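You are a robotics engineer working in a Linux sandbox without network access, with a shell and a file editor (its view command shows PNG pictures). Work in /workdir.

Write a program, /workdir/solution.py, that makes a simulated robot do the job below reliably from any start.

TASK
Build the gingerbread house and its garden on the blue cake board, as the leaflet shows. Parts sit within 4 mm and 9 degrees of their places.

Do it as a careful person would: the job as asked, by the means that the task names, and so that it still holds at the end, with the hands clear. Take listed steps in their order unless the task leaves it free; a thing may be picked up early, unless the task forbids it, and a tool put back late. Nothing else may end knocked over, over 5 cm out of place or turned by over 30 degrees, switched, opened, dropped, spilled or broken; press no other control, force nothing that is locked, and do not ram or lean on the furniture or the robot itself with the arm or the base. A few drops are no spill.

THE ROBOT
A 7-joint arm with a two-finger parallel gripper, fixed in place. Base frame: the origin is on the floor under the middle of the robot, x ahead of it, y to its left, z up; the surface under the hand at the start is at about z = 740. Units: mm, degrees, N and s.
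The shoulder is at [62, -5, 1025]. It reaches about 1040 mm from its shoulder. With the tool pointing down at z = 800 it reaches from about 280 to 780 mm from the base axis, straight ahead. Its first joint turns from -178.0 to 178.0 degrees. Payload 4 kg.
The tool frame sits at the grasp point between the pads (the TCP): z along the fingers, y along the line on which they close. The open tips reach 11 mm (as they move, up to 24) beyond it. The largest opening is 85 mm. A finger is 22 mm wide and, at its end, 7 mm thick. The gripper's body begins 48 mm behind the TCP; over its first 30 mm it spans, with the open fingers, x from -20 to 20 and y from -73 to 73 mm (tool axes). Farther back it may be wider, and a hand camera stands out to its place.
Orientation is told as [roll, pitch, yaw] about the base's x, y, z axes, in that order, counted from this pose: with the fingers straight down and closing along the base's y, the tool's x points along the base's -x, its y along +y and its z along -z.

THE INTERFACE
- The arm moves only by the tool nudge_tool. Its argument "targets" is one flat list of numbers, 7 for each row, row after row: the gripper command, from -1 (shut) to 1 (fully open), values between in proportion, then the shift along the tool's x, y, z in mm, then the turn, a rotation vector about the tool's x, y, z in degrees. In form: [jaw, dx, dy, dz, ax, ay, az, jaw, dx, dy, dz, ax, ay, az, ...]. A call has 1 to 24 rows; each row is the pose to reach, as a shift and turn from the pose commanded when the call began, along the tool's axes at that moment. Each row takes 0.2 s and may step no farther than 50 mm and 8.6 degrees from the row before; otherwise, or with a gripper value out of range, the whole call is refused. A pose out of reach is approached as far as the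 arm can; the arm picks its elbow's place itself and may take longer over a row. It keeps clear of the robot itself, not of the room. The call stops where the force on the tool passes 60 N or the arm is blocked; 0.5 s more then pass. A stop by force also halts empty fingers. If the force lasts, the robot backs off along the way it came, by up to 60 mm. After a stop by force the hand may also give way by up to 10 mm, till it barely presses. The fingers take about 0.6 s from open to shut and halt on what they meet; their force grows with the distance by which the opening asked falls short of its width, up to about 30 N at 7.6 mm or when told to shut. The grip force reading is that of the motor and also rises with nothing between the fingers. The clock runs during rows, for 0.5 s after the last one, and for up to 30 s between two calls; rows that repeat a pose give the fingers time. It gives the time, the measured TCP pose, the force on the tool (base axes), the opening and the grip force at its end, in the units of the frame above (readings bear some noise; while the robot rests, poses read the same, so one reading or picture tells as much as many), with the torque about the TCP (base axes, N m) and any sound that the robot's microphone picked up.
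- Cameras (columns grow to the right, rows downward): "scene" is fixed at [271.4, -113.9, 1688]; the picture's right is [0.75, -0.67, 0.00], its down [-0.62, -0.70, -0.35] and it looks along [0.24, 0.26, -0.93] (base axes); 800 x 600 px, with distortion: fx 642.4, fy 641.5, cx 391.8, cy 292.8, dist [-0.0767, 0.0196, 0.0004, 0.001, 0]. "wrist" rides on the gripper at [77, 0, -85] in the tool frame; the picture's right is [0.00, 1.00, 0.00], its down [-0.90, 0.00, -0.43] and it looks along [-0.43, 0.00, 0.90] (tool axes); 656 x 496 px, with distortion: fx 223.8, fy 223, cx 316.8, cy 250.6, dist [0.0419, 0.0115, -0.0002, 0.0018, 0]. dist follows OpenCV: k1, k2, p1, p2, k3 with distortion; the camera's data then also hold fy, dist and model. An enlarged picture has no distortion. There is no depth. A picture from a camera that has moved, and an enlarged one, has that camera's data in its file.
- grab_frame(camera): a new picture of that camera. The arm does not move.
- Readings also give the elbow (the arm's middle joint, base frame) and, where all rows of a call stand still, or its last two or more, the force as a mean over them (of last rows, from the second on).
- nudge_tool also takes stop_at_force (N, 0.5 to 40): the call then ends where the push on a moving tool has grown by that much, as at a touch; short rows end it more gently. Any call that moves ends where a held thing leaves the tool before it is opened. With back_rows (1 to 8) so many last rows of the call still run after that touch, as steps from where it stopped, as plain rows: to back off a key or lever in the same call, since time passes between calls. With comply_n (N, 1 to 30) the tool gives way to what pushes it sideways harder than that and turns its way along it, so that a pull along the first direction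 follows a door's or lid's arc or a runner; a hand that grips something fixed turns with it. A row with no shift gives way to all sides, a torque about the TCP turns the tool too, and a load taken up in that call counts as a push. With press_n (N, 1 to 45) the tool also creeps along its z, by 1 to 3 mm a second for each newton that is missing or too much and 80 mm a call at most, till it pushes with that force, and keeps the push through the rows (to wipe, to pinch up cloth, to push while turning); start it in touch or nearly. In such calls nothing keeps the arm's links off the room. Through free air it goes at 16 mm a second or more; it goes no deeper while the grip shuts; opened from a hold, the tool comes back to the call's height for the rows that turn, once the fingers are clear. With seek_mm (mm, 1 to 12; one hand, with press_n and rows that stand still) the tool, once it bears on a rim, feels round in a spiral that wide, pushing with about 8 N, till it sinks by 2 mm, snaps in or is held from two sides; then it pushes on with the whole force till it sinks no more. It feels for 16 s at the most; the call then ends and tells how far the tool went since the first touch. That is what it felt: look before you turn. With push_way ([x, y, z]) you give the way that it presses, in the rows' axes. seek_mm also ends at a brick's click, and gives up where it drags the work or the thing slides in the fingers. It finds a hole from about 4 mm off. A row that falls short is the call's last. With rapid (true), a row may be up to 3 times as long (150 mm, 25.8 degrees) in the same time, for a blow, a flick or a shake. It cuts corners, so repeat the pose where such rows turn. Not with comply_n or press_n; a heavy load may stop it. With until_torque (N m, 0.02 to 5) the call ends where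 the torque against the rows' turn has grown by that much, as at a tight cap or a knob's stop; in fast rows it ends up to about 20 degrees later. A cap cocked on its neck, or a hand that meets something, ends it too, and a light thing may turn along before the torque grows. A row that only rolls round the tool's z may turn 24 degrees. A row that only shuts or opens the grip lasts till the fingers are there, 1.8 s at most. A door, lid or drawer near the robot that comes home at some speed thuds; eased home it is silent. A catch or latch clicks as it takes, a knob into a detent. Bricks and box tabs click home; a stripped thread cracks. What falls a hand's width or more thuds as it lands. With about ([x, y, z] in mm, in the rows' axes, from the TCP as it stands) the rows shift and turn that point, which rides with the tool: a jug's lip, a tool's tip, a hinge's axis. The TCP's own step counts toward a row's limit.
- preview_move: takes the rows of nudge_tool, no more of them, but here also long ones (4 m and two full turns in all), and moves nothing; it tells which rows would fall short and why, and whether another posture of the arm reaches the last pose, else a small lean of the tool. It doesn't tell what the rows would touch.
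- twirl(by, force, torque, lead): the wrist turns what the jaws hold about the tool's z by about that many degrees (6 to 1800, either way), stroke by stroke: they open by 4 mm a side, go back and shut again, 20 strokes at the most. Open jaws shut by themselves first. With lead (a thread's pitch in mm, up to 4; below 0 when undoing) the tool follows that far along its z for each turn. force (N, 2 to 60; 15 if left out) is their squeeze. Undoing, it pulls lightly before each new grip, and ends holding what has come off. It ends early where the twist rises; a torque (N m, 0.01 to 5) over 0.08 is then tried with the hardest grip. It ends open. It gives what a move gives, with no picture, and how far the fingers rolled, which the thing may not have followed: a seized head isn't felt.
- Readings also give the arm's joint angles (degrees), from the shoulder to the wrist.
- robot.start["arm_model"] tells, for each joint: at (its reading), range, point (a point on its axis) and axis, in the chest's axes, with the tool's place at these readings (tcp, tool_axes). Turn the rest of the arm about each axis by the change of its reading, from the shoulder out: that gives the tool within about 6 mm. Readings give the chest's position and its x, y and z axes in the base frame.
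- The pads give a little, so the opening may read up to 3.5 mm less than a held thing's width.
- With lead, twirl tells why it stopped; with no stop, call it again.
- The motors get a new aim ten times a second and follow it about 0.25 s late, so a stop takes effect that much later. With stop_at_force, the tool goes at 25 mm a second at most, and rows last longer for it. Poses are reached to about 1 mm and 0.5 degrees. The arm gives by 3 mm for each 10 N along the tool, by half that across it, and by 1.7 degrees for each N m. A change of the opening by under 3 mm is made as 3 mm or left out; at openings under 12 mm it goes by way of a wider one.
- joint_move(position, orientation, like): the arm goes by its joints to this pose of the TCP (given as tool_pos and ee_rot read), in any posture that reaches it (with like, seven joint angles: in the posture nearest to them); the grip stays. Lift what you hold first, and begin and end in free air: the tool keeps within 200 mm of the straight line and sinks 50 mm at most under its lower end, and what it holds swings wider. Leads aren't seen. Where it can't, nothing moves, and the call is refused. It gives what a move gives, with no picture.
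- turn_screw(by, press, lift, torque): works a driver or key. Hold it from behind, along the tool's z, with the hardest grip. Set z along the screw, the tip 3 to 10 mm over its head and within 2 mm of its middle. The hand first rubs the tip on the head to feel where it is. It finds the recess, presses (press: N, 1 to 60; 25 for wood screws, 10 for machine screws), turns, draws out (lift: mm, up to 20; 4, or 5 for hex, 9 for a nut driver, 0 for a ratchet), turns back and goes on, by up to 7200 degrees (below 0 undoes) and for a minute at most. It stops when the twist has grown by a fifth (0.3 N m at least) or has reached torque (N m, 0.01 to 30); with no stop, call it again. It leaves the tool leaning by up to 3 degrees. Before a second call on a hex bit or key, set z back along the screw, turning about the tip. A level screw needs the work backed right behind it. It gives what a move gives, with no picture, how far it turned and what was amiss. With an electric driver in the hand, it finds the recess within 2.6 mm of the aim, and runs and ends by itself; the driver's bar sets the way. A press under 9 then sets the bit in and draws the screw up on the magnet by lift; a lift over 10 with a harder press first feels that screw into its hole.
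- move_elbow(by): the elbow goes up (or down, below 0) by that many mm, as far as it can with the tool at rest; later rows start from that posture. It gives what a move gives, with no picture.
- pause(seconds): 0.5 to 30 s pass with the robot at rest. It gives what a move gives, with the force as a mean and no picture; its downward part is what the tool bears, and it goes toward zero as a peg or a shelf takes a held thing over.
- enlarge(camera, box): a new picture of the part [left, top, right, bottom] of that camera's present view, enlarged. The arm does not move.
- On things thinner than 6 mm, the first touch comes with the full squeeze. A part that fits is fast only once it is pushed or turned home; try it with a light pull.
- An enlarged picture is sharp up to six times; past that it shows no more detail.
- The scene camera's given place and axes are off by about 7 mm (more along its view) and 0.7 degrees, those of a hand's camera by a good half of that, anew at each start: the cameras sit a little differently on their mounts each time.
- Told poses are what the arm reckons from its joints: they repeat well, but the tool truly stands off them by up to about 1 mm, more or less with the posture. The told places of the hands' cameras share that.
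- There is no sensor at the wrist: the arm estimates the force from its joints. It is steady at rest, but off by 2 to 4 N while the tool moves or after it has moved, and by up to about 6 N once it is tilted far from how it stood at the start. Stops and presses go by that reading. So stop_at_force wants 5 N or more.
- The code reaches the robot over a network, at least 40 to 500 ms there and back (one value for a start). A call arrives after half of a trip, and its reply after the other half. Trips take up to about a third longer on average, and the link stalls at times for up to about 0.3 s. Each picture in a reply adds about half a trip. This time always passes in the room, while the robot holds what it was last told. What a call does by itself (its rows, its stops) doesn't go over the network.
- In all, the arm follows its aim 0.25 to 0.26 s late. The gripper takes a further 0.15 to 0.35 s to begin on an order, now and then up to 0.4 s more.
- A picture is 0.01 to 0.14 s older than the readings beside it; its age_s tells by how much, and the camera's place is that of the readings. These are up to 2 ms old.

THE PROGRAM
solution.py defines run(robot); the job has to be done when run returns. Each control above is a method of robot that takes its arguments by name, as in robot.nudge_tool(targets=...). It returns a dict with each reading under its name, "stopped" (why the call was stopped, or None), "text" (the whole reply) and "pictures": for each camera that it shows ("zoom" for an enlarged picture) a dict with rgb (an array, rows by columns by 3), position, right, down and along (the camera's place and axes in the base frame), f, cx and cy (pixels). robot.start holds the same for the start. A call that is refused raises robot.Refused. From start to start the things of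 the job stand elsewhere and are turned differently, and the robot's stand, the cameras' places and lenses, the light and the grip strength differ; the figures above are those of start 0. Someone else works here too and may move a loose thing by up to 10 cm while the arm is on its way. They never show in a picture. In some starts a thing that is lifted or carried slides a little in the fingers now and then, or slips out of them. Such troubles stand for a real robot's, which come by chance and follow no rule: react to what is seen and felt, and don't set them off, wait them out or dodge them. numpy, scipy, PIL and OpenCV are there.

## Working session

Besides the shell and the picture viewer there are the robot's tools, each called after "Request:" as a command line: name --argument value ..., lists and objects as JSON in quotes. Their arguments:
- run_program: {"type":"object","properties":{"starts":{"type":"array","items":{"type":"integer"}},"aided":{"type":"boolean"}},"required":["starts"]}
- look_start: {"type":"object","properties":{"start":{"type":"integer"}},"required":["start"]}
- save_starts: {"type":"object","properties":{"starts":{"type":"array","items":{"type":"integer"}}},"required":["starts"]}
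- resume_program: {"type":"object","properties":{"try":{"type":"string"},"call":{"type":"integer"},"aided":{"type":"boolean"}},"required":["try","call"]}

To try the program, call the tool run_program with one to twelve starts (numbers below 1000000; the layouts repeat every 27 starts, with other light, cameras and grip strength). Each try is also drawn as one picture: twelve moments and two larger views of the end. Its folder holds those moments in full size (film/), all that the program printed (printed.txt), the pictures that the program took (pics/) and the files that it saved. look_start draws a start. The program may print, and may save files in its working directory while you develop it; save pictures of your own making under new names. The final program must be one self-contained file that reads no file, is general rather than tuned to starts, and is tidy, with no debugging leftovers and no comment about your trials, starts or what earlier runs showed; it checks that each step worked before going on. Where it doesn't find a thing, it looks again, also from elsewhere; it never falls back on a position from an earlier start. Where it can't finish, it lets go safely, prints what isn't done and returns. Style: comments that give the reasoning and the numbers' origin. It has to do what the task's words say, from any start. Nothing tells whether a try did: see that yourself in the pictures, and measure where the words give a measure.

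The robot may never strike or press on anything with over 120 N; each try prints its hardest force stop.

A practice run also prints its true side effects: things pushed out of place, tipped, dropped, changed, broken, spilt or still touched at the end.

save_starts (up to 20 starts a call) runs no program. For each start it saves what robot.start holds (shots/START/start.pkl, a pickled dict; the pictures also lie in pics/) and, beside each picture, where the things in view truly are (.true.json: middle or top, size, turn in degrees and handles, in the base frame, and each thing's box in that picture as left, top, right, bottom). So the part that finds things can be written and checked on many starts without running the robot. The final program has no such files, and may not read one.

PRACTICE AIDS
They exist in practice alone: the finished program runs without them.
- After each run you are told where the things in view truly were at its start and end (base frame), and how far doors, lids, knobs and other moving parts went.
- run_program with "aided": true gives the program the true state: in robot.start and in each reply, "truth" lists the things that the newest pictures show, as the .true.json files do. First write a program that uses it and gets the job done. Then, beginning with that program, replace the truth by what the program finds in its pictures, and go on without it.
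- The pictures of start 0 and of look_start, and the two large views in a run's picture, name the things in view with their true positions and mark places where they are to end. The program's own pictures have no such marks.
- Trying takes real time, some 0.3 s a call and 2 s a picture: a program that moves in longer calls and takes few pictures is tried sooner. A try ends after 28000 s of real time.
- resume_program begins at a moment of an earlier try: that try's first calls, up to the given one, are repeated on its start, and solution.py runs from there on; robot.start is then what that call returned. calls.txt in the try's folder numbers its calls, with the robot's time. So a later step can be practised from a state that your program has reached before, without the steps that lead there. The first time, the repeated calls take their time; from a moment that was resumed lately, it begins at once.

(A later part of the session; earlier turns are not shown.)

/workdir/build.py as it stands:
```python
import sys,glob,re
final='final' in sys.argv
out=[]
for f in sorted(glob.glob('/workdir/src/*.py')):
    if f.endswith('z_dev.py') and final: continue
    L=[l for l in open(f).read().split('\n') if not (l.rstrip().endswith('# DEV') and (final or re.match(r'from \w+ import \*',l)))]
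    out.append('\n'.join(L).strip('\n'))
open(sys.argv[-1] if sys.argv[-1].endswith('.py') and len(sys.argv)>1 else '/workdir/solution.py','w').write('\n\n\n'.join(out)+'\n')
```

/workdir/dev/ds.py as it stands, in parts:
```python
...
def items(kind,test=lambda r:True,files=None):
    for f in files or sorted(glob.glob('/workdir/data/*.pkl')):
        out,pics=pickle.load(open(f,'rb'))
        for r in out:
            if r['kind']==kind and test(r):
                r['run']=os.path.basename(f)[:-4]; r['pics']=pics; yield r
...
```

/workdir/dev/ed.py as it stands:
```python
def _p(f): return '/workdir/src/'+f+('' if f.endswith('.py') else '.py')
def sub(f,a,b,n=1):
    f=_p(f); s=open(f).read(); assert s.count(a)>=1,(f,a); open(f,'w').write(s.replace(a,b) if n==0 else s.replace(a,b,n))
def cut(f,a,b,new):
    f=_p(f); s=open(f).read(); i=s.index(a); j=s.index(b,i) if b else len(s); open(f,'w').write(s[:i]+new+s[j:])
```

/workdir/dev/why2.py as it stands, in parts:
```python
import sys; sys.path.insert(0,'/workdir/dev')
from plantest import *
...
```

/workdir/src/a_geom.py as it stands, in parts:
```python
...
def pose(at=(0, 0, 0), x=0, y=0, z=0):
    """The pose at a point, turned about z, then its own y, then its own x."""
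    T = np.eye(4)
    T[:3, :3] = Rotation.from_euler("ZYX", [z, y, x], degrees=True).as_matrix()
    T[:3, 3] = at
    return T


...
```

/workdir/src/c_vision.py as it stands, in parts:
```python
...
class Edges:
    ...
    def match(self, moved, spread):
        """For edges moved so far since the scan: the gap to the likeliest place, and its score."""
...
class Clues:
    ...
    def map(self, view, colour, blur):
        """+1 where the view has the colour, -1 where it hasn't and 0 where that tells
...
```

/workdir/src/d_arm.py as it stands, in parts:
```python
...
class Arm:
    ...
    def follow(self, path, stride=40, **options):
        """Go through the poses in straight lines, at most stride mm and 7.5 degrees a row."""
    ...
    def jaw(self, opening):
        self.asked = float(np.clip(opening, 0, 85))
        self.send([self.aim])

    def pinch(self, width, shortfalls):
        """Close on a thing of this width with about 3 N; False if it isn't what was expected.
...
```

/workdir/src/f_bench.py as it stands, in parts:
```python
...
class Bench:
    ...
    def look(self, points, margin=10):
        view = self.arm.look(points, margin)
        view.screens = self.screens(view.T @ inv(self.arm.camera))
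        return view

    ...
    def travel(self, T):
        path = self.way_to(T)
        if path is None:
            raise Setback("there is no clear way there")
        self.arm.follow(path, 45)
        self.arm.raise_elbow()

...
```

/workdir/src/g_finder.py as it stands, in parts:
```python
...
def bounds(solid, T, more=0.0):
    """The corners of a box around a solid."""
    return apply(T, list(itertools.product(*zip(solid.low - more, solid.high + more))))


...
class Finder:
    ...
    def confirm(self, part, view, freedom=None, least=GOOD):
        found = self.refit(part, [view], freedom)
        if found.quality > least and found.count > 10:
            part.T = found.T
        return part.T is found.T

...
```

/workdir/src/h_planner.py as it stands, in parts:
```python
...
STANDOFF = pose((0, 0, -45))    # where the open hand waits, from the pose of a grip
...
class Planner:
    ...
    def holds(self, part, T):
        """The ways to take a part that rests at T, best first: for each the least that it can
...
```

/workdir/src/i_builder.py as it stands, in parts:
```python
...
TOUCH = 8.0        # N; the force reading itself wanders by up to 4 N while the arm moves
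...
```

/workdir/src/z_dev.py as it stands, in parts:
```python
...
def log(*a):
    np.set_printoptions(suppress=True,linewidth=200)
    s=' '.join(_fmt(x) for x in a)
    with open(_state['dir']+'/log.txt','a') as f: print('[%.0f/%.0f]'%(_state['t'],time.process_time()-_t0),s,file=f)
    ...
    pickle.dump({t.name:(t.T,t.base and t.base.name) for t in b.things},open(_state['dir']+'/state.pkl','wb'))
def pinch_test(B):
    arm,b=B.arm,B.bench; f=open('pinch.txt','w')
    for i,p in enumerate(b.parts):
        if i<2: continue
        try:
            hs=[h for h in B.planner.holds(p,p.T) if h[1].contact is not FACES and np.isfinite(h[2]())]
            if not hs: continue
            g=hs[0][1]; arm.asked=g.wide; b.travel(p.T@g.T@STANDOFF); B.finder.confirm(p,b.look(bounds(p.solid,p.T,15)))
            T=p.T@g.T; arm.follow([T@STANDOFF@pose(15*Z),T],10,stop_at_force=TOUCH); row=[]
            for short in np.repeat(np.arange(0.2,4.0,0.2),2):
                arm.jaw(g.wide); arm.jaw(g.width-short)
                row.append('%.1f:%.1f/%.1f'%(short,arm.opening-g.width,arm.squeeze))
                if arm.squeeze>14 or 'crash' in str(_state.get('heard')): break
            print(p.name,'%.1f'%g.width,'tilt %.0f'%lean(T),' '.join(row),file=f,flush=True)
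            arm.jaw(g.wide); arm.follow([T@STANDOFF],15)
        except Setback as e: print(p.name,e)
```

```bash
cd /workdir && python - <<'E'
import glob,re
for f in sorted(glob.glob('runs/030_*/pinch.txt')):
    print(f)
    for l in open(f):
        w=l.split(); k=[i for i,x in enumerate(w) if ':' in x][0]
        rows=[tuple(map(float,re.match(r'([\d.]+):(-?[\d.]+)/([\d.]+)',x).groups())) for x in w[k:]]
        d={}
        for s,o,g in rows: d.setdefault(s,[]).append(g)
        print('  ',' '.join(w[:k]),' '.join('%.1f:%s'%(s,'/'.join('%.0f'%g if g>9.5 else '%.1f'%g for g in v)) for s,v in d.items()),'open',rows[-2][1])
E
```

```text
runs/030_start11/pinch.txt
   left side piece 69.0 tilt 1 0.2:0.1/0.1 0.4:0.0/0.1 0.6:1.6/0.0 0.8:1.7/0.1 1.0:1.3/2.2 1.2:2.6/1.3 1.4:3.1/2.4 1.6:4.8/4.4 1.8:9.5/3.1 2.0:4.3/6.9 2.2:6.6/6.0 2.4:6.9/6.6 2.6:6.4/6.9 2.8:9.0/7.6 3.0:8.9/9.1 3.2:9.4/9.2 3.4:9.4/9.5 3.6:12/11 3.8:11/10 open -0.2
   right side piece 69.0 tilt 0 0.2:0.0/0.1 0.4:0.1/0.1 0.6:1.1/0.7 0.8:2.1/0.2 1.0:2.1/2.4 1.2:2.7/2.9 1.4:9.4/3.1 1.6:8.7/3.2 1.8:4.9/5.4 2.0:6.3/6.9 2.2:6.4/6.9 2.4:6.9/6.5 2.6:6.6/6.7 2.8:9.5/6.4 3.0:8.8/8.9 3.2:9.1/9.1 3.4:9.5/9.3 3.6:11/11 3.8:11/11 open -0.2
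   left roof 17.7 tilt 0 0.2:0.5/0.4 0.4:0.2/0.1 0.6:1.8/0.3 0.8:2.0/1.7 1.0:2.1/2.3 1.2:8.8/12 1.4:2.7/3.2 1.6:6.5/4.5 1.8:5.5/6.0 2.0:6.5/6.2 2.2:6.6/6.6 2.4:6.9/6.7 2.6:7.3/6.4 2.8:8.6/8.4 3.0:8.9/10 3.2:10/11 3.4:11/12 3.6:12/11 3.8:11/11 open -0.1
   right roof 17.7 tilt 0 0.2:0.1/0.0 0.4:1.3/0.0 0.6:2.2/0.0 0.8:1.2/2.7 1.0:2.2/2.5 1.2:0.0/0.2 1.4:0.1/0.0 1.6:0.1/0.1 1.8:0.0/0.0 2.0:0.1/0.0 2.2:0.1/0.0 2.4:0.1/0.1 2.6:0.1/0.1 2.8:0.0/0.0 3.0:0.0/0.0 3.2:0.1/0.0 3.4:0.0/0.1 3.6:0.0/0.1 3.8:0.0/0.1 open -3.7
   chimney 22.0 tilt 0 0.2:0.1/0.0 0.4:1.6/0.3 0.6:1.8/0.1 0.8:2.0/2.4 1.0:2.5/2.1 1.2:5.2/2.2 1.4:4.4/5.2 1.6:6.7/7.3 1.8:6.8/7.1 2.0:6.7/7.1 2.2:7.0/6.7 2.4:6.7/6.8 2.6:8.8/9.1 2.8:9.3/9.0 3.0:9.4/9.0 3.2:12/12 3.4:12/12 3.6:12/12 3.8:14/14 open 0.0
   forked tree half 48.6 tilt 0 0.2:0.8/0.2 0.4:1.9/0.9 0.6:1.6/2.3 0.8:1.9/2.2 1.0:2.8/3.1 1.2:5.0/4.6 1.4:6.7/6.4 1.6:6.6/7.1 1.8:4.5/4.7 2.0:6.7/7.0 2.2:6.3/7.0 2.4:10/8.6 2.6:8.7/9.1 2.8:9.1/9.2 3.0:12/12 3.2:11/11 3.4:11/12 3.6:13/13 3.8:14/13 open 0.2
   pointed tree half 48.6 tilt 0 0.2:0.5/0.1 0.4:0.0/0.0 0.6:0.1/0.0 0.8:1.5/0.2 1.0:2.1/0.0 1.2:1.5/2.2 1.4:2.2/2.0 1.6:2.7/2.5 1.8:9.5/3.4 2.0:5.9/6.2 2.2:6.4/6.4 2.4:6.4/6.5 2.6:6.2/7.2 2.8:7.0/6.6 3.0:8.5/10 3.2:8.6/9.2 3.4:8.4/8.7 3.6:11/11 3.8:11/12 open -0.6
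   red lollipop 22.0 tilt 5 0.2:1.6/0.5 0.4:1.4/0.3 0.6:1.9/1.1 0.8:1.3/2.2 1.0:2.3/2.3 1.2:2.2/2.2 1.4:2.8/3.2 1.6:4.6/5.0 1.8:4.9/5.9 2.0:5.9/6.4 2.2:5.3/5.5 2.4:6.5/6.4 2.6:7.0/8.1 2.8:8.1/8.7 3.0:8.9/8.6 3.2:10/8.5 3.4:9.4/12 3.6:11/11 3.8:11/11 open 0.4
   yellow lollipop 22.0 tilt 6 0.2:0.2/0.1 0.4:1.3/0.0 0.6:1.7/1.4 0.8:1.4/2.2 1.0:2.4/1.7 1.2:2.4/2.2 1.4:2.8/2.5 1.6:9.1/3.1 1.8:5.8/6.0 2.0:6.1/5.9 2.2:6.4/6.3 2.4:4.6/6.9 2.6:6.5/6.8 2.8:8.5/8.8 3.0:8.2/10 3.2:7.7/8.1 3.4:11/10 3.6:12/11 3.8:13/11 open 0.4
   figure 50.0 tilt 0 0.2:0.0/0.1 0.4:0.0/0.0 0.6:0.1/0.1 0.8:2.1/0.4 1.0:1.5/2.4 1.2:2.3/1.8 1.4:1.8/2.5 1.6:8.7/23 open 0.1
   left fence 64.0 tilt 12 0.2:0.0/0.1 0.4:0.7/0.2 0.6:0.1/0.2 0.8:1.4/0.3 1.0:2.0/2.1 1.2:2.4/2.3 1.4:2.8/2.3 1.6:8.3/2.8 1.8:4.2/9.1 2.0:7.2/6.1 2.2:4.1/4.4 2.4:6.8/6.6 2.6:7.3/6.9 2.8:9.2/7.1 3.0:9.2/9.3 3.2:8.8/8.2 3.4:12/12 3.6:11/11 3.8:13/11 open 0.0
   right fence 64.0 tilt 0 0.2:0.1/0.3 0.4:1.2/0.5 0.6:0.1/0.0 0.8:1.8/0.6 1.0:1.6/2.3 1.2:2.0/2.4 1.4:2.8/2.8 1.6:5.3/4.7 1.8:6.7/6.2 2.0:6.2/6.7 2.2:4.9/5.4 2.4:6.7/6.9 2.6:6.9/7.1 2.8:9.0/8.9 3.0:9.1/8.6 3.2:10/11 3.4:12/12 3.6:12/11 3.8:11/11 open 0.0
runs/030_start2/pinch.txt
   left side piece 69.0 tilt 0 0.2:0.0/0.1 0.4:0.1/0.0 0.6:2.2/0.8 0.8:0.4/3.1 1.0:0.3/3.0 1.2:4.5/3.8 1.4:4.1/3.8 1.6:4.8/3.8 1.8:4.0/4.1 2.0:5.2/5.2 2.2:7.6/5.5 2.4:7.9/8.1 2.6:8.5/8.2 2.8:8.2/8.2 3.0:8.5/8.5 3.2:8.4/8.1 3.4:13/12 3.6:13/13 3.8:12/13 open -0.2
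   right side piece 69.0 tilt 0 0.2:0.0/0.1 0.4:0.1/0.1 0.6:2.2/0.7 0.8:3.6/0.6 1.0:2.9/0.7 1.2:2.9/4.0 1.4:4.0/4.0 1.6:3.7/4.4 1.8:4.1/3.7 2.0:16 open -0.2
   left roof 17.7 tilt 0 0.2:0.9/0.2 0.4:0.2/2.0 0.6:0.9/3.6 0.8:3.1/1.0 1.0:3.4/4.1 1.2:4.4/3.8 1.4:4.3/4.0 1.6:4.0/4.1 1.8:17 open 0.3
   right roof 17.7 tilt 0 0.2:0.0/0.1 0.4:1.9/0.8 0.6:2.7/0.6 0.8:3.6/1.8 1.0:3.5/3.4 1.2:4.4/3.7 1.4:3.5/4.1 1.6:4.3/4.8 1.8:4.2/3.8 2.0:7.7/4.6 2.2:7.2/16 open -0.2
   chimney 22.0 tilt 0 0.2:0.4/0.0 0.4:0.1/0.0 0.6:3.5/1.0 0.8:3.7/3.8 1.0:4.5/3.6 1.2:4.3/4.1 1.4:4.0/3.8 1.6:12/4.9 1.8:8.2/8.7 2.0:8.0/8.2 2.2:8.0/8.6 2.4:8.2/8.2 2.6:8.6/8.2 2.8:8.0/8.6 3.0:12/12 3.2:12/12 3.4:12/13 3.6:16 open 0.0
   forked tree half 48.6 tilt 0 0.2:6.0/4.3 0.4:17 open 1.4
   pointed tree half 48.6 tilt 0 0.2:1.1/0.1 0.4:0.3/3.6 0.6:0.2/3.2 0.8:3.8/1.0 1.0:2.7/4.4 1.2:4.2/4.5 1.4:4.1/4.0 1.6:4.1/4.4 1.8:4.2/4.5 2.0:7.5/4.9 2.2:8.0/7.9 2.4:8.6/8.6 2.6:8.3/8.7 2.8:8.5/8.6 3.0:8.3/8.8 3.2:12/12 3.4:12/12 3.6:13/13 3.8:13/13 open 0.2
   red lollipop 22.0 tilt 6 0.2:0.5/0.2 0.4:2.0/1.5 0.6:0.7/2.3 0.8:1.2/2.8 1.0:3.5/40 open 0.5
   yellow lollipop 22.0 tilt 6 0.2:0.7/0.2 0.4:1.9/1.4 0.6:0.7/2.0 0.8:1.1/2.1 1.0:3.7/1.2 1.2:3.0/3.3 1.4:3.8/4.5 1.6:4.7/4.0 1.8:4.0/4.5 2.0:5.3/4.7 2.2:7.7/4.8 2.4:7.1/16 open 0.5
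   figure 50.0 tilt 0 0.2:0.0/0.2 0.4:0.1/0.1 0.6:2.6/0.6 0.8:0.2/0.3 1.0:2.3/1.0 1.2:3.3/1.2 1.4:2.7/3.1 1.6:3.9/4.2 1.8:4.3/4.3 2.0:4.0/3.8 2.2:4.4/3.9 2.4:6.9/4.8 2.6:7.6/5.1 2.8:7.5/7.7 3.0:8.2/8.5 3.2:8.1/8.3 3.4:8.2/8.5 3.6:8.0/8.1 3.8:12/12 open 0.0
   left fence 64.0 tilt 0 0.2:0.5/0.2 0.4:0.1/0.0 0.6:0.0/0.1 0.8:3.4/0.5 1.0:3.1/3.5 1.2:3.8/4.5 1.4:4.6/4.2 1.6:4.7/4.6 1.8:4.2/4.0 2.0:16 open 0.0
   right fence 64.0 tilt 1 0.2:0.1/0.0 0.4:0.0/0.1 0.6:2.0/0.6 0.8:0.3/0.0 1.0:3.6/3.9 1.2:3.7/4.8 1.4:4.2/4.7 1.6:4.6/4.1 1.8:4.4/4.5 2.0:5.0/16 open 0.0
runs/030_start6/pinch.txt
   left side piece 69.0 tilt 0 0.2:0.5/0.1 0.4:0.0/0.1 0.6:0.9/0.1 0.8:1.4/0.4 1.0:1.6/2.1 1.2:1.7/3.1 1.4:2.1/2.3 1.6:2.2/2.7 1.8:2.1/1.7 2.0:4.7/4.4 2.2:3.6/4.5 2.4:4.3/3.4 2.6:4.2/3.9 2.8:4.0/4.2 3.0:4.8/4.6 3.2:6.0/6.7 3.4:6.2/6.4 3.6:6.5/6.3 3.8:6.9/6.5 open 0.2
   right side piece 69.0 tilt 0 0.2:0.1/0.7 0.4:0.1/0.0 0.6:0.0/0.1 0.8:1.8/0.5 1.0:1.5/1.9 1.2:2.5/2.1 1.4:2.4/2.0 1.6:1.9/2.2 1.8:2.1/2.1 2.0:3.7/4.6 2.2:4.6/3.5 2.4:3.9/4.2 2.6:4.3/4.0 2.8:4.5/4.3 3.0:4.1/4.2 3.2:6.2/6.7 3.4:6.1/6.7 3.6:6.3/5.6 3.8:6.9/7.0 open -0.2
   left roof 17.7 tilt 0 0.2:1.5/0.7 0.4:0.1/0.1 0.6:0.9/0.5 0.8:1.9/1.5 1.0:2.4/2.1 1.2:1.8/1.7 1.4:2.0/2.0 1.6:8.1/3.4 1.8:8.0/3.1 2.0:4.3/4.2 2.2:4.2/3.9 2.4:4.3/4.0 2.6:4.4/4.3 2.8:4.3/5.0 3.0:5.6/6.3 3.2:6.4/6.6 3.4:7.0/6.5 3.6:6.7/6.9 3.8:6.3/6.8 open 0.0
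   right roof 17.7 tilt 0 0.2:0.3/0.9 0.4:0.3/0.1 0.6:1.4/0.7 0.8:2.0/2.2 1.0:2.2/2.2 1.2:2.6/2.2 1.4:1.9/1.5 1.6:2.5/1.9 1.8:3.9/2.1 2.0:4.1/4.3 2.2:4.5/4.3 2.4:4.7/4.0 2.6:4.5/4.2 2.8:3.9/4.2 3.0:5.9/6.1 3.2:6.3/7.0 3.4:6.9/6.3 3.6:6.6/6.3 3.8:6.2/5.9 open 0.0
   chimney 22.0 tilt 0 0.2:0.1/0.0 0.4:0.0/0.0 0.6:2.2/0.1 0.8:1.7/2.7 1.0:1.9/1.9 1.2:2.3/1.7 1.4:2.2/1.9 1.6:4.6/2.3 1.8:4.5/4.3 2.0:3.6/4.0 2.2:4.1/4.2 2.4:4.2/4.0 2.6:4.3/4.0 2.8:5.7/6.9 3.0:6.9/6.0 3.2:6.6/6.0 3.4:6.6/6.4 3.6:8.7/8.3 3.8:8.5/8.7 open 0.1
   forked tree half 48.6 tilt 0 0.2:1.7/1.7 0.4:2.1/2.0 0.6:1.8/1.8 0.8:4.3/4.3 1.0:3.6/4.4 1.2:4.5/5.0 1.4:4.0/4.0 1.6:4.4/4.3 1.8:4.2/4.2 2.0:5.8/6.7 2.2:6.6/6.1 2.4:6.2/6.0 2.6:5.9/6.5 2.8:8.3/6.6 3.0:8.5/8.6 3.2:8.6/8.9 3.4:8.4/9.1 3.6:8.7/9.0 3.8:10/11 open 1.1
   pointed tree half 48.6 tilt 0 0.2:0.0/0.0 0.4:0.8/0.2 0.6:0.0/0.1 0.8:1.5/0.6 1.0:2.9/1.0 1.2:2.3/2.3 1.4:2.3/1.8 1.6:2.3/2.1 1.8:2.2/1.9 2.0:2.7/4.4 2.2:4.2/4.7 2.4:4.2/3.9 2.6:4.0/3.6 2.8:4.2/4.2 3.0:4.7/3.9 3.2:6.1/6.1 3.4:6.2/6.0 3.6:6.4/6.0 3.8:6.4/6.7 open -0.3
   red lollipop 22.0 tilt 6 0.2:1.1/0.6 0.4:1.1/0.5 0.6:0.9/0.5 0.8:1.3/1.6 1.0:1.8/2.1 1.2:1.9/2.1 1.4:2.3/2.3 1.6:1.3/2.5 1.8:8.7/2.9 2.0:4.2/2.3 2.2:3.9/3.9 2.4:4.7/4.2 2.6:4.3/4.7 2.8:4.5/3.1 3.0:4.6/4.5 3.2:6.3/6.0 3.4:6.7/6.3 3.6:6.0/6.5 3.8:6.5/6.2 open 0.3
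   yellow lollipop 22.0 tilt 6 0.2:0.4/1.3 0.4:0.3/0.4 0.6:1.7/0.8 0.8:1.2/2.6 1.0:2.3/1.8 1.2:1.7/1.8 1.4:2.2/2.1 1.6:2.7/1.8 1.8:2.6/2.1 2.0:3.5/4.6 2.2:4.5/4.1 2.4:4.3/3.6 2.6:3.9/4.1 2.8:4.2/4.1 3.0:4.0/4.4 3.2:6.0/5.9 3.4:6.4/6.8 3.6:6.3/6.6 3.8:6.5/6.8 open 0.1
   figure 50.0 tilt 0 0.2:0.0/0.1 0.4:0.1/0.0 0.6:0.6/0.4 0.8:0.0/1.8 1.0:1.5/0.9 1.2:1.7/2.4 1.4:2.4/2.5 1.6:1.7/2.0 1.8:2.1/2.2 2.0:2.3/2.4 2.2:4.4/3.7 2.4:4.1/4.4 2.6:3.9/4.4 2.8:4.0/4.3 3.0:4.5/4.5 3.2:4.4/4.6 3.4:6.0/5.8 3.6:6.7/6.5 3.8:6.7/6.3 open -0.1
   left fence 64.0 tilt 0 0.2:0.1/0.1 0.4:0.0/0.1 0.6:1.4/0.0 0.8:2.0/0.1 1.0:1.6/1.2 1.2:1.7/1.8 1.4:1.7/2.5 1.6:2.7/2.2 1.8:2.7/2.0 2.0:4.2/4.0 2.2:3.9/4.3 2.4:4.1/4.0 2.6:4.0/3.9 2.8:3.8/4.7 3.0:4.1/4.8 3.2:6.2/6.5 3.4:6.8/5.9 3.6:6.9/6.0 3.8:6.3/7.9 open -0.1
   right fence 64.0 tilt 0 0.2:0.1/0.0 0.4:0.9/0.6 0.6:0.0/0.1 0.8:1.6/0.0 1.0:1.5/1.6 1.2:2.1/2.3 1.4:1.8/1.8 1.6:1.9/1.8 1.8:2.6/8.5 2.0:3.3/3.9 2.2:4.3/4.0 2.4:4.5/4.1 2.6:4.4/4.3 2.8:4.5/4.5 3.0:4.3/4.6 3.2:6.4/6.1 3.4:6.4/6.2 3.6:6.4/6.2 3.8:6.2/7.2 open -0.1
```

```bash
cd /workdir && python - <<'E'
import sys; sys.path.insert(0,'/workdir/dev')
from ed import *
cut('z_dev.py',"def pinch_test(B):",None,'''def pinch_test(B):
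    arm,b=B.arm,B.bench; f=open('pinch.txt','w')
    def series(n):
        out=[]; t0=_state['t']
        for k in range(n):
            r=arm.robot.preview_move(targets=[2*arm.asked/85-1,0,0,0,0,0,0])
            if 'grasp_force' not in r: r=arm.robot.pause(seconds=0.5)
            out.append('%.1fs=%.1f/%.1f'%(r['t']-t0,r['opening'],r['grasp_force']))
        return ' '.join(out)
    for i in (6,0,1,2,3,7,8,11,12,13):
        p=b.parts[i]
        try:
            g=B.planner.holds(p,p.T)[0][1]; arm.asked=g.wide; b.travel(p.T@g.T@STANDOFF); B.finder.confirm(p,b.look(bounds(p.solid,p.T,15)))
            T=p.T@g.T; arm.follow([T@STANDOFF@pose(15*Z),T],10,stop_at_force=TOUCH)
            for short in (np.repeat(np.arange(0.5,2.3,0.1),2) if i==6 else np.repeat(np.arange(0.5,1.7,0.1),2)):
                arm.jaw(g.wide); t0=_state['t']; arm.jaw(g.width-short); dt=_state['t']-t0
                print(p.name,'%.1f'%short,'took %.1f'%dt,'%.1f/%.1f'%(arm.opening,arm.squeeze),series(8 if i==6 else 2),file=f,flush=True)
                if i!=6 and (arm.squeeze>14 or arm.opening<g.width-short+0.15 and short>0.9): break
            arm.jaw(g.wide); arm.follow([T@STANDOFF],15)
        except Setback as e: print(p.name,e)
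''')
E
python build.py; python - <<'E'
import glob,re
for f in sorted(glob.glob('/workdir/runs/02[3-6]_*/log.txt')):
    g=[float(m) for m in re.findall(r' g([\d.]+) F',open(f).read())]
    print(f[14:28],len(g),'over 7:',[x for x in g if x>7.5][:30])
E
```

```text
023_start28/lo 15 over 7: []
023_start31/lo 21 over 7: []
023_start35/lo 16 over 7: []
023_start36/lo 15 over 7: []
023_start37/lo 19 over 7: []
023_start39/lo 19 over 7: []
023_start40/lo 16 over 7: []
023_start41/lo 18 over 7: []
023_start42/lo 18 over 7: []
023_start44/lo 21 over 7: []
023_start45/lo 16 over 7: []
023_start47/lo 30 over 7: []
024_start0/log 272 over 7: []
024_start2/log 309 over 7: []
024_start3/log 418 over 7: []
024_start44/lo 279 over 7: [7.7, 7.6, 7.9, 7.7]
025_start30/lo 350 over 7: []
025_start32/lo 240 over 7: []
026_start27/lo 303 over 7: []
026_start29/lo 278 over 7: []
026_start34/lo 248 over 7: []
026_start49/lo 248 over 7: [9.3, 9.0, 9.3, 9.8, 9.4]
026_start51/lo 230 over 7: [8.9]
```

Request:
run_program --starts '[11,44]' --aided true

```text
start 11: the program ran to its end; ended at 1330 s after 1524 calls; force stops 0; side effects: tree low broken; tree top broken; wall broken; wall broken; fence broken; picture: runs/031_start11/film.png
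truly, at the start (base frame, mm): blue cake board middle [529.0, 258.0, 754.0], turned -86.0 degrees; gingerbread window gable middle [531.0, 483.0, 803.0], turned -93.0 degrees; gingerbread door gable middle [576.0, 481.0, 803.0], turned -93.0 degrees; gingerbread side piece middle [306.0, 494.0, 781.0], turned -93.0 degrees; gingerbread side piece middle [351.0, 492.0, 781.0], turned -93.0 degrees; gingerbread roof piece middle [416.0, 38.0, 762.0], turned 0.0 degrees; gingerbread roof piece middle [508.0, 37.0, 762.0], turned 0.0 degrees; gingerbread chimney middle [586.0, 37.0, 768.0], turned -90.0 degrees; forked tree half middle [441.0, 487.0, 783.0], turned -93.0 degrees; pointed tree half middle [486.0, 485.0, 793.0], turned -93.0 degrees; gingerbread figure middle [396.0, 490.0, 783.0], turned -93.0 degrees; red lollipop middle [585.0, -11.0, 784.0], turned -90.0 degrees; yellow lollipop middle [587.0, 82.0, 784.0], turned -90.0 degrees; gingerbread fence middle [311.0, 38.0, 766.0], turned -90.0 degrees; gingerbread fence middle [353.0, 38.0, 766.0], turned -90.0 degrees; slotted holder middle [441.0, 487.0, 749.0], turned -93.0 degrees
truly, at the end (base frame, mm): blue cake board middle [529.0, 258.0, 754.0], turned -86.0 degrees; gingerbread window gable middle [531.0, 483.0, 803.0], turned -93.0 degrees; gingerbread door gable middle [576.0, 481.0, 803.0], turned -92.0 degrees; gingerbread side piece middle [-8903.0, -7846.0, -59969.0], turned -93.0 degrees; gingerbread side piece middle [-11903.0, -7845.0, -59969.0], turned -93.0 degrees; gingerbread roof piece middle [416.0, 37.0, 762.0], turned 0.0 degrees; gingerbread roof piece middle [508.0, 37.0, 762.0], turned 0.0 degrees; gingerbread chimney middle [587.0, 37.0, 768.0], turned -90.0 degrees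; forked tree half middle [-4903.0, -7848.0, -59967.0], turned -92.0 degrees; pointed tree half middle [486.0, 485.0, 793.0], turned -93.0 degrees; gingerbread figure middle [396.0, 489.0, 783.0], turned -92.0 degrees; red lollipop middle [583.0, -11.0, 784.0], turned -88.0 degrees; yellow lollipop middle [588.0, 81.0, 784.0], turned -88.0 degrees; gingerbread fence middle [310.0, 38.0, 766.0], turned -90.0 degrees; gingerbread fence middle [353.0, 38.0, 766.0], turned -90.0 degrees; flat holder middle [451.0, 37.0, 752.0], turned -90.0 degrees
All parts are in their places.

start 44: the program ran to its end; ended at 1728 s after 1992 calls; force stops 0; side effects: tree low broken; figure broken; picture: runs/031_start44/film.png
truly, at the start (base frame, mm): blue cake board middle [238.0, 464.0, 754.0], turned 38.0 degrees; gingerbread window gable middle [160.0, 700.0, 803.0], turned -47.0 degrees; gingerbread door gable middle [193.0, 731.0, 803.0], turned -47.0 degrees; gingerbread side piece middle [-4.0, 546.0, 781.0], turned -47.0 degrees; gingerbread side piece middle [28.0, 577.0, 781.0], turned -47.0 degrees; gingerbread roof piece middle [386.0, 290.0, 762.0], turned 45.0 degrees; gingerbread roof piece middle [451.0, 355.0, 762.0], turned 45.0 degrees; gingerbread chimney middle [551.0, 424.0, 758.0], turned -45.0 degrees; forked tree half middle [94.0, 638.0, 783.0], turned -47.0 degrees; pointed tree half middle [127.0, 669.0, 793.0], turned -47.0 degrees; gingerbread figure middle [61.0, 608.0, 783.0], turned -47.0 degrees; red lollipop middle [508.0, 463.0, 752.0], turned 143.0 degrees; yellow lollipop middle [486.0, 411.0, 760.0], turned 119.0 degrees; gingerbread fence middle [312.0, 216.0, 766.0], turned -45.0 degrees; gingerbread fence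 middle [341.0, 245.0, 766.0], turned -45.0 degrees; peg block middle [431.0, 106.0, 760.0], turned -45.0 degrees
truly, at the end (base frame, mm): blue cake board middle [238.0, 464.0, 754.0], turned 38.0 degrees; gingerbread window gable middle [160.0, 700.0, 803.0], turned -47.0 degrees; gingerbread door gable middle [193.0, 730.0, 803.0], turned -47.0 degrees; gingerbread side piece middle [-4.0, 546.0, 781.0], turned -47.0 degrees; gingerbread side piece middle [28.0, 577.0, 781.0], turned -47.0 degrees; gingerbread roof piece middle [386.0, 290.0, 762.0], turned 45.0 degrees; gingerbread roof piece middle [451.0, 355.0, 762.0], turned 45.0 degrees; gingerbread chimney middle [551.0, 424.0, 758.0], turned -45.0 degrees; forked tree half middle [2194.0, -9051.0, -59967.0], turned -47.0 degrees; pointed tree half middle [127.0, 669.0, 793.0], turned -47.0 degrees; gingerbread figure middle [780.0, -10465.0, -59967.0], turned -47.0 degrees; red lollipop middle [508.0, 463.0, 752.0], turned 143.0 degrees; yellow lollipop middle [485.0, 412.0, 760.0], turned 119.0 degrees; gingerbread fence middle [312.0, 216.0, 766.0], turned -45.0 degrees; gingerbread fence middle [341.0, 245.0, 766.0], turned -45.0 degrees; flat holder middle [411.0, 315.0, 752.0], turned -45.0 degrees
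All parts are in their places.
```

```bash
cd /workdir && grep chimney runs/031_start11/pinch.txt | cut -c9-200; python - <<'E'
import glob,re
for f in sorted(glob.glob('runs/031_*/pinch.txt')):
    print(f); d={}
    for l in open(f):
        m=re.match(r'(.*?) ([\d.]+) took ([\d.]+) ([\d.]+)/([\d.]+)',l); n,s,t,o,g=m.groups()
        later=max(map(float,re.findall(r'=[\d.]+/([\d.]+)',l)))
        d.setdefault(n,{}).setdefault(s,[]).append(g+('!%.0f'%later if later>float(g)+2.5 else '')+('o'+o if float(o)<6.5 else ''))
    for n in d: print('  ',n,' '.join(s+':'+'/'.join(v) for s,v in d[n].items()))
E
```

```text
0.5 took 1.3 22.0/0.1 1.3s=22.0/0.2 2.6s=22.0/0.3 3.9s=22.0/0.3 5.2s=22.0/0.3 6.5s=22.0/0.1 7.8s=22.0/0.2 9.1s=22.0/0.1 10.5s=22.0/0.7
0.5 took 1.3 22.0/0.1 1.3s=22.0/0.0 2.6s=22.0/0.0 4.0s=22.0/0.1 5.3s=22.0/0.0 6.6s=22.0/0.1 7.9s=22.0/0.0 9.3s=22.0/0.0 10.6s=22.0/0.0
0.6 took 1.1 22.0/2.1 1.3s=22.0/1.8 2.6s=22.0/1.9 4.0s=22.0/1.6 5.3s=22.0/2.0 6.7s=22.0/1.5 8.0s=22.0/1.7 9.3s=22.0/1.9 10.6s=22.0/1.9
0.6 took 1.1 22.0/0.8 1.3s=22.0/0.5 2.6s=22.0/0.2 3.9s=22.0/0.4 5.2s=22.0/0.1 6.5s=22.0/0.4 7.8s=22.0/0.1 9.2s=22.0/0.4 10.5s=22.0/0.3
0.7 took 1.1 22.0/2.6 1.3s=22.0/1.9 2.6s=22.0/1.7 4.0s=22.0/1.7 5.3s=22.0/1.9 6.6s=22.0/1.9 7.9s=22.0/2.0 9.2s=22.0/2.2 10.5s=22.0/1.6
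0.7 took 1.3 22.0/2.2 1.3s=22.0/2.0 2.6s=22.0/2.5 3.9s=22.0/1.9 5.2s=22.0/2.8 6.5s=22.0/2.0 7.9s=22.0/2.1 9.2s=22.0/2.5 10.5s=22.0/2.1
0.8 took 1.2 22.0/2.2 1.3s=22.0/2.0 2.7s=22.0/2.6 4.0s=22.0/2.5 5.3s=22.0/2.5 6.6s=22.0/2.2 7.9s=22.0/2.4 9.2s=22.0/1.6 10.5s=22.0/2.3
0.8 took 1.3 22.0/2.3 1.3s=22.0/1.9 2.6s=22.0/2.7 3.9s=22.0/2.3 5.2s=22.0/2.2 6.5s=22.0/2.3 7.9s=22.0/1.9 9.2s=22.0/2.3 10.5s=22.0/2.2
0.9 took 1.2 22.0/2.5 1.3s=22.0/2.3 2.6s=22.0/2.1 4.0s=22.0/2.3 5.3s=22.0/2.5 6.6s=22.0/1.6 7.9s=22.0/2.0 9.2s=22.0/2.0 10.5s=22.0/2.4
0.9 took 1.3 22.0/2.6 1.3s=22.0/1.8 2.6s=22.0/2.1 3.9s=22.0/2.2 5.2s=22.0/2.3 6.5s=22.0/2.2 7.9s=22.0/2.6 9.2s=22.0/2.1 10.5s=22.0/1.8
1.0 took 1.2 22.0/2.3 1.4s=22.0/2.4 2.7s=22.0/2.2 4.0s=22.0/2.1 5.3s=22.0/1.9 6.6s=22.0/2.7 7.9s=22.0/2.1 9.2s=22.0/2.7 10.5s=22.0/2.2
1.0 took 1.3 22.0/2.2 1.3s=22.0/2.7 2.6s=22.0/2.1 3.9s=22.0/2.5 5.3s=22.0/2.5 6.6s=22.0/2.1 8.1s=22.0/2.1 9.4s=22.0/1.9 10.8s=22.0/2.8
1.1 took 1.1 22.0/2.3 1.3s=22.0/2.2 2.6s=22.0/1.5 3.9s=22.0/2.2 5.3s=22.0/2.5 6.5s=22.0/2.3 7.9s=22.0/2.6 9.2s=22.0/1.8 10.5s=22.0/2.2
1.1 took 1.2 22.0/2.4 1.4s=22.0/2.5 2.7s=22.0/1.8 4.0s=22.0/2.0 5.3s=22.0/1.8 6.6s=22.0/2.5 7.9s=22.0/2.0 9.2s=22.0/2.0 10.6s=22.0/2.5
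1.2 took 1.9 22.0/4.7 1.4s=22.0/5.0 2.7s=22.0/4.5 4.0s=22.0/4.5 5.3s=22.0/4.9 6.6s=22.0/5.2 7.9s=22.0/4.5 9.3s=22.0/4.0 10.6s=22.0/4.4
1.2 took 2.0 22.0/4.3 1.3s=22.0/4.3 2.6s=22.0/4.2 3.9s=22.0/4.9 5.2s=22.0/4.5 6.5s=22.0/4.9 7.8s=22.0/4.5 9.2s=22.0/5.1 10.5s=22.0/4.6
1.3 took 2.0 22.0/4.7 1.4s=22.0/4.5 2.7s=22.0/4.7 4.0s=22.0/5.7 5.3s=22.0/5.0 6.6s=22.0/4.6 7.9s=22.0/4.9 9.2s=22.0/5.0 10.5s=22.0/5.1
1.3 took 2.0 22.0/4.6 1.3s=22.0/4.8 2.6s=22.0/5.1 3.9s=22.0/5.5 5.3s=22.0/4.6 6.6s=22.0/4.6 7.9s=22.0/4.4 9.2s=22.0/4.6 10.5s=22.0/5.2
1.4 took 2.4 22.0/4.6 1.3s=22.0/4.7 2.6s=22.0/5.1 3.9s=22.0/4.5 5.2s=22.0/4.8 6.5s=22.0/4.5 7.8s=22.0/5.0 9.2s=22.0/4.4 10.5s=22.0/4.7
1.4 took 2.0 22.0/4.9 1.3s=22.0/4.8 2.6s=22.0/4.8 4.0s=22.0/4.7 5.3s=22.0/4.5 6.6s=22.0/4.9 7.9s=22.0/4.9 9.2s=22.0/4.8 10.5s=22.0/4.1
1.5 took 1.1 22.0/6.1 1.3s=22.0/6.7 2.6s=22.0/7.2 3.9s=22.0/6.8 5.2s=22.0/6.3 6.6s=22.0/6.3 7.9s=22.0/6.6 9.2s=22.0/7.2 10.5s=22.0/6.6
1.5 took 1.5 22.0/7.0 1.3s=22.0/7.1 2.6s=22.0/6.7 3.9s=22.0/6.4 5.2s=22.0/7.0 6.5s=22.0/6.0 7.8s=22.0/6.4 9.2s=22.0/6.4 10.5s=22.0/6.8
1.6 took 1.5 22.0/6.5 1.3s=22.0/6.8 2.6s=22.0/6.7 4.0s=22.0/6.4 5.3s=22.0/6.4 6.6s=22.0/7.2 7.9s=22.0/6.3 9.2s=22.0/6.7 10.5s=22.0/6.9
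1.6 took 1.2 22.0/6.3 1.4s=22.0/6.7 2.7s=22.0/6.4 4.0s=22.0/7.4 5.4s=22.0/7.1 6.7s=22.0/6.8 8.1s=22.0/7.2 9.4s=22.0/6.1 10.7s=22.0/6.6
1.7 took 1.5 22.0/7.2 1.3s=22.0/7.0 2.6s=22.0/6.8 3.9s=22.0/7.1 5.3s=22.0/7.2 6.6s=22.0/6.9 7.9s=22.0/7.0 9.2s=22.0/7.0 10.6s=22.0/7.0
1.7 took 1.5 22.0/6.8 1.3s=22.0/7.3 2.6s=22.0/7.2 3.9s=22.0/6.8 5.3s=22.0/6.5 6.6s=22.0/6.8 7.9s=22.0/6.4 9.2s=22.0/7.0 10.5s=22.0/7.0
1.8 took 1.5 22.0/7.2 1.3s=22.0/6.7 2.6s=22.0/7.3 3.9s=22.0/6.9 5.2s=22.0/7.4 6.6s=22.0/7.3 7.9s=22.0/6.5 9.2s=22.0/6.6 10.5s=22.0/7.5
1.8 took 1.5 22.0/7.2 1.3s=22.0/6.9 2.6s=22.0/6.6 3.9s=22.0/6.6 5.2s=22.0/6.2 6.5s=22.0/6.8 7.8s=22.0/6.9 9.2s=22.0/6.9 10.5s=22.0/7.0
1.9 took 1.1 22.0/5.3 1.3s=22.0/5.4 2.6s=22.0/5.1 3.9s=22.0/5.4 5.3s=22.0/4.0 6.6s=22.0/4.7 7.9s=22.0/5.1 9.2s=22.0/5.0 10.5s=22.0/4.8
1.9 took 2.1 22.0/6.9 1.3s=22.0/6.4 2.6s=22.0/6.8 3.9s=22.0/6.8 5.2s=22.0/6.8 6.6s=22.0/7.2 7.9s=22.0/6.5 9.2s=22.0/6.4 10.5s=22.0/7.0
2.0 took 1.2 22.0/7.1 1.3s=22.0/6.8 2.7s=22.0/6.9 4.0s=22.0/6.5 5.3s=22.0/7.1 6.6s=22.0/6.7 7.9s=22.0/7.1 9.2s=22.0/6.6 10.5s=22.0/6.5
2.0 took 1.3 22.0/6.7 1.3s=22.0/6.5 2.6s=22.0/7.3 3.9s=22.0/6.8 5.2s=22.0/7.0 6.6s=22.0/6.4 7.9s=22.0/7.2 9.2s=22.0/7.1 10.5s=22.0/7.2
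2.1 took 1.2 22.0/7.2 1.3s=22.0/6.8 2.7s=22.0/7.2 4.0s=22.0/7.2 5.3s=22.0/7.2 6.6s=22.0/7.3 8.0s=22.0/7.0 9.3s=22.0/7.1 10.6s=22.0/7.3
2.1 took 1.1 22.0/7.1 1.3s=22.0/7.0 2.6s=22.0/7.0 3.9s=22.0/6.8 5.3s=22.0/6.8 6.6s=22.0/6.8 7.9s=22.0/6.7 9.2s=22.0/6.2 10.5s=22.0/6.7
2.2 took 1.2 22.0/7.5 1.4s=22.0/6.9 2.7s=22.0/7.1 4.0s=22.0/7.1 5.3s=22.0/6.3 6.7s=22.0/7.2 8.0s=22.0/7.6 9.3s=22.0/6.8 10.6s=22.0/6.3
2.2 took 1.3 22.0/7.2 1.3s=22.0/7.1 2.6s=22.0/6.8 3.9s=22.0/7.3 5.2s=22.0/6.8 6.6s=22.0/7.4 7.9s=22.0/7.0 9.2s=22.0/7.0 10.5s=22.0/6.8
runs/031_start11/pinch.txt
   chimney 0.5:0.1/0.1 0.6:2.1/0.8 0.7:2.6/2.2 0.8:2.2/2.3 0.9:2.5/2.6 1.0:2.3/2.2 1.1:2.3/2.4 1.2:4.7/4.3 1.3:4.7/4.6 1.4:4.6/4.9 1.5:6.1/7.0 1.6:6.5/6.3 1.7:7.2/6.8 1.8:7.2/7.2 1.9:5.3/6.9 2.0:7.1/6.7 2.1:7.2/7.1 2.2:7.5/7.2
   window gable 0.5:0.0/0.2 0.6:1.2/2.1 0.7:2.2/2.5 0.8:2.1/2.1 0.9:2.8/2.4 1.0:2.5/2.7 1.1:2.4/1.9!20 1.2:19.9
   door gable 0.5:1.5/2.3 0.6:2.2/2.1 0.7:2.1/1.9 0.8:2.6/2.8 0.9:1.8/2.9 1.0:2.7/2.6 1.1:2.4/2.4 1.2:20.4
   left side piece 0.5:1.8/2.3 0.6:2.5/3.4 0.7:2.3/2.8 0.8:2.2/2.8 0.9:1.9/2.6 1.0:2.6/1.9 1.1:2.6/2.6 1.2:0.0/0.2o5.6
   right side piece 0.5:0.6/1.5 0.6:2.3/2.8 0.7:2.2/2.6 0.8:2.0/2.2 0.9:2.6/2.4 1.0:2.8/2.3 1.1:2.2/2.0 1.2:0.0/0.0o5.6
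   forked tree half 0.5:0.0/1.3 0.6:1.9/2.4 0.7:2.5/2.1 0.8:2.5/1.9 0.9:2.2/2.0 1.0:2.6/2.4 1.1:22.9
   pointed tree half 0.5:0.5/1.4 0.6:1.9/2.6 0.7:2.3/2.4 0.8:2.4/2.4 0.9:2.6/2.3 1.0:2.3/2.7 1.1:2.8/2.5 1.2:20.4
   figure 0.5:1.9/2.4 0.6:2.4/2.0 0.7:1.9/2.4 0.8:1.7/2.0 0.9:2.1/2.8 1.0:2.7/2.4 1.1:21.2
   left fence 0.5:0.2/1.5 0.6:2.4/2.2 0.7:1.7/2.9 0.8:2.3/2.6 0.9:2.2/2.6 1.0:2.0/2.7 1.1:2.6/2.7 1.2:19.8
   right fence 0.5:1.3/2.5 0.6:2.7/3.2 0.7:2.5/2.6 0.8:2.2/3.0 0.9:2.4/3.1 1.0:2.2/3.2 1.1:2.4/2.7 1.2:20.2
runs/031_start44/pinch.txt
   chimney 0.5:0.2/2.4 0.6:0.3/2.6 0.7:0.4/2.4 0.8:3.1/3.0 0.9:2.5/2.8 1.0:3.0/2.9 1.1:3.0/2.3 1.2:2.9/2.7 1.3:2.8/2.5 1.4:2.7/3.2 1.5:6.2/3.2 1.6:5.4/5.1 1.7:6.0/6.4 1.8:11.2/5.9 1.9:5.7/5.6 2.0:6.0/5.2 2.1:6.3/5.6 2.2:5.9/5.9
   window gable 0.5:3.7/3.2 0.6:3.6/3.6 0.7:3.3/3.3 0.8:3.6/3.6 0.9:2.8/3.9 1.0:2.9/3.7 1.1:3.5/2.7 1.2:3.6/2.9 1.3:3.2/2.6 1.4:3.6/3.2 1.5:3.4/3.7 1.6:3.6/2.6
   door gable 0.5:2.9/3.0 0.6:3.4/3.7 0.7:3.4/3.5 0.8:3.8/3.7 0.9:2.5/3.6 1.0:3.6/3.2 1.1:3.4/3.2 1.2:3.0/3.8 1.3:3.6/2.9 1.4:3.4/3.3 1.5:3.7/3.3 1.6:3.0/3.2
   left side piece 0.5:2.8/2.6 0.6:3.2/3.9 0.7:3.3/3.5 0.8:2.9/3.3 0.9:3.6/3.7 1.0:3.4/3.4 1.1:3.4/2.9 1.2:3.4/2.9 1.3:3.2/3.2 1.4:4.1/3.7 1.5:3.6/3.3 1.6:3.0/3.3
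   right side piece 0.5:3.1/3.4 0.6:3.4/3.0 0.7:3.3/3.4 0.8:3.2/3.2 0.9:3.8/3.6 1.0:3.4/3.0 1.1:2.6/3.2 1.2:3.1/3.2 1.3:3.9/4.1 1.4:3.5/3.3 1.5:3.4/3.3 1.6:3.0/3.9
   forked tree half 0.5:4.1/3.1 0.6:3.1/2.7 0.7:2.8/3.2 0.8:2.8/3.0 0.9:2.3/3.0 1.0:2.5/2.7 1.1:3.2/3.2 1.2:3.0/3.1 1.3:2.8/3.1 1.4:3.2/2.8 1.5:24.8
   pointed tree half 0.5:0.0/0.5 0.6:2.5/2.8 0.7:3.5/3.4 0.8:3.5/3.6 0.9:3.7/3.4 1.0:3.1/3.4 1.1:3.2/3.5 1.2:4.0/3.2 1.3:3.4/3.6 1.4:3.6/3.5 1.5:3.7/3.2 1.6:3.5/3.4
   figure 0.5:4.0/2.9 0.6:2.8/3.0 0.7:3.7/2.9 0.8:3.2/3.0 0.9:2.7/2.7 1.0:3.0/2.2 1.1:3.2/3.5 1.2:3.1/2.9 1.3:2.7/3.0 1.4:3.3/2.6 1.5:17.9
   left fence 0.5:0.7/2.8 0.6:2.4/3.2 0.7:3.0/3.0 0.8:3.0/3.7 0.9:3.6/3.3 1.0:3.7/3.5 1.1:3.6/3.6 1.2:3.8/3.4 1.3:3.5/3.2 1.4:3.0/3.5 1.5:3.5/3.2 1.6:3.0/3.1
   right fence 0.5:3.6/3.6 0.6:2.8/3.5 0.7:3.4/3.3 0.8:3.3/3.1 0.9:3.3/3.0 1.0:3.1/3.1 1.1:3.1/3.1 1.2:2.7/3.3 1.3:3.3/3.5 1.4:3.6/3.3 1.5:3.7/3.4 1.6:3.3/3.4
```

```bash
cd /workdir && python - <<'E'
import sys; sys.path.insert(0,'/workdir/dev')
from ed import *
cut('z_dev.py',"def pinch_test(B):",None,'''def pinch_test(B):
    arm,b=B.arm,B.bench; f=open('pinch.txt','w')
    for i in (6,2,7,11,12):
        p=b.parts[i]
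        try:
            g=B.planner.holds(p,p.T)[0][1]; arm.asked=g.wide; b.travel(p.T@g.T@STANDOFF); B.finder.confirm(p,b.look(bounds(p.solid,p.T,15)))
            T=p.T@g.T; arm.follow([T@STANDOFF@pose(15*Z),T],10,stop_at_force=TOUCH)
            for short in (np.repeat(np.arange(0.5,1.85,0.1),2) if i==6 else [0.7,0.8]*14):
                arm.jaw(g.wide); t0=_state['t']; arm.jaw(g.width-short); dt=_state['t']-t0
                print(p.name,'%.1f'%short,'took %.1f'%dt,'%.1f/%.1f'%(arm.opening,arm.squeeze),file=f,flush=True)
                if i!=6 and arm.squeeze>14: break
            arm.jaw(g.wide); arm.follow([T@STANDOFF],15)
        except Setback as e: print(p.name,e)
''')
E
python build.py; cat > dev/pw.py <<'E'
import glob,re,sys,numpy as np
for f in sorted(sys.argv[1:]):
    d={}
    for l in open(f+'/pinch.txt'):
        m=re.match(r'(.*?) ([\d.]+) took ([\d.]+) ([\d.]+)/([\d.]+)',l); n,s,t,o,g=m.groups()
        d.setdefault('chimney' if n=='chimney' else 'plate',{}).setdefault(s,[]).append((float(g),float(t),float(o)))
    print(f,' '.join(s+':'+'/'.join('%.1f%s'%(g,'*'*(t>1.7)) for g,t,o in v) for s,v in d.get('chimney',{}).items()))
    for s,v in d['plate'].items():
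        a=np.array(v); print('     plate',s,len(a),'g',np.percentile(a[:,0],[0,10,50,100]).round(1),'weak',(a[:,0]<1.3).sum(),'slow',(a[:,1]>1.8).sum(),'open',sorted(set(a[:,2].tolist())))
E
```

```text
(no output)
```

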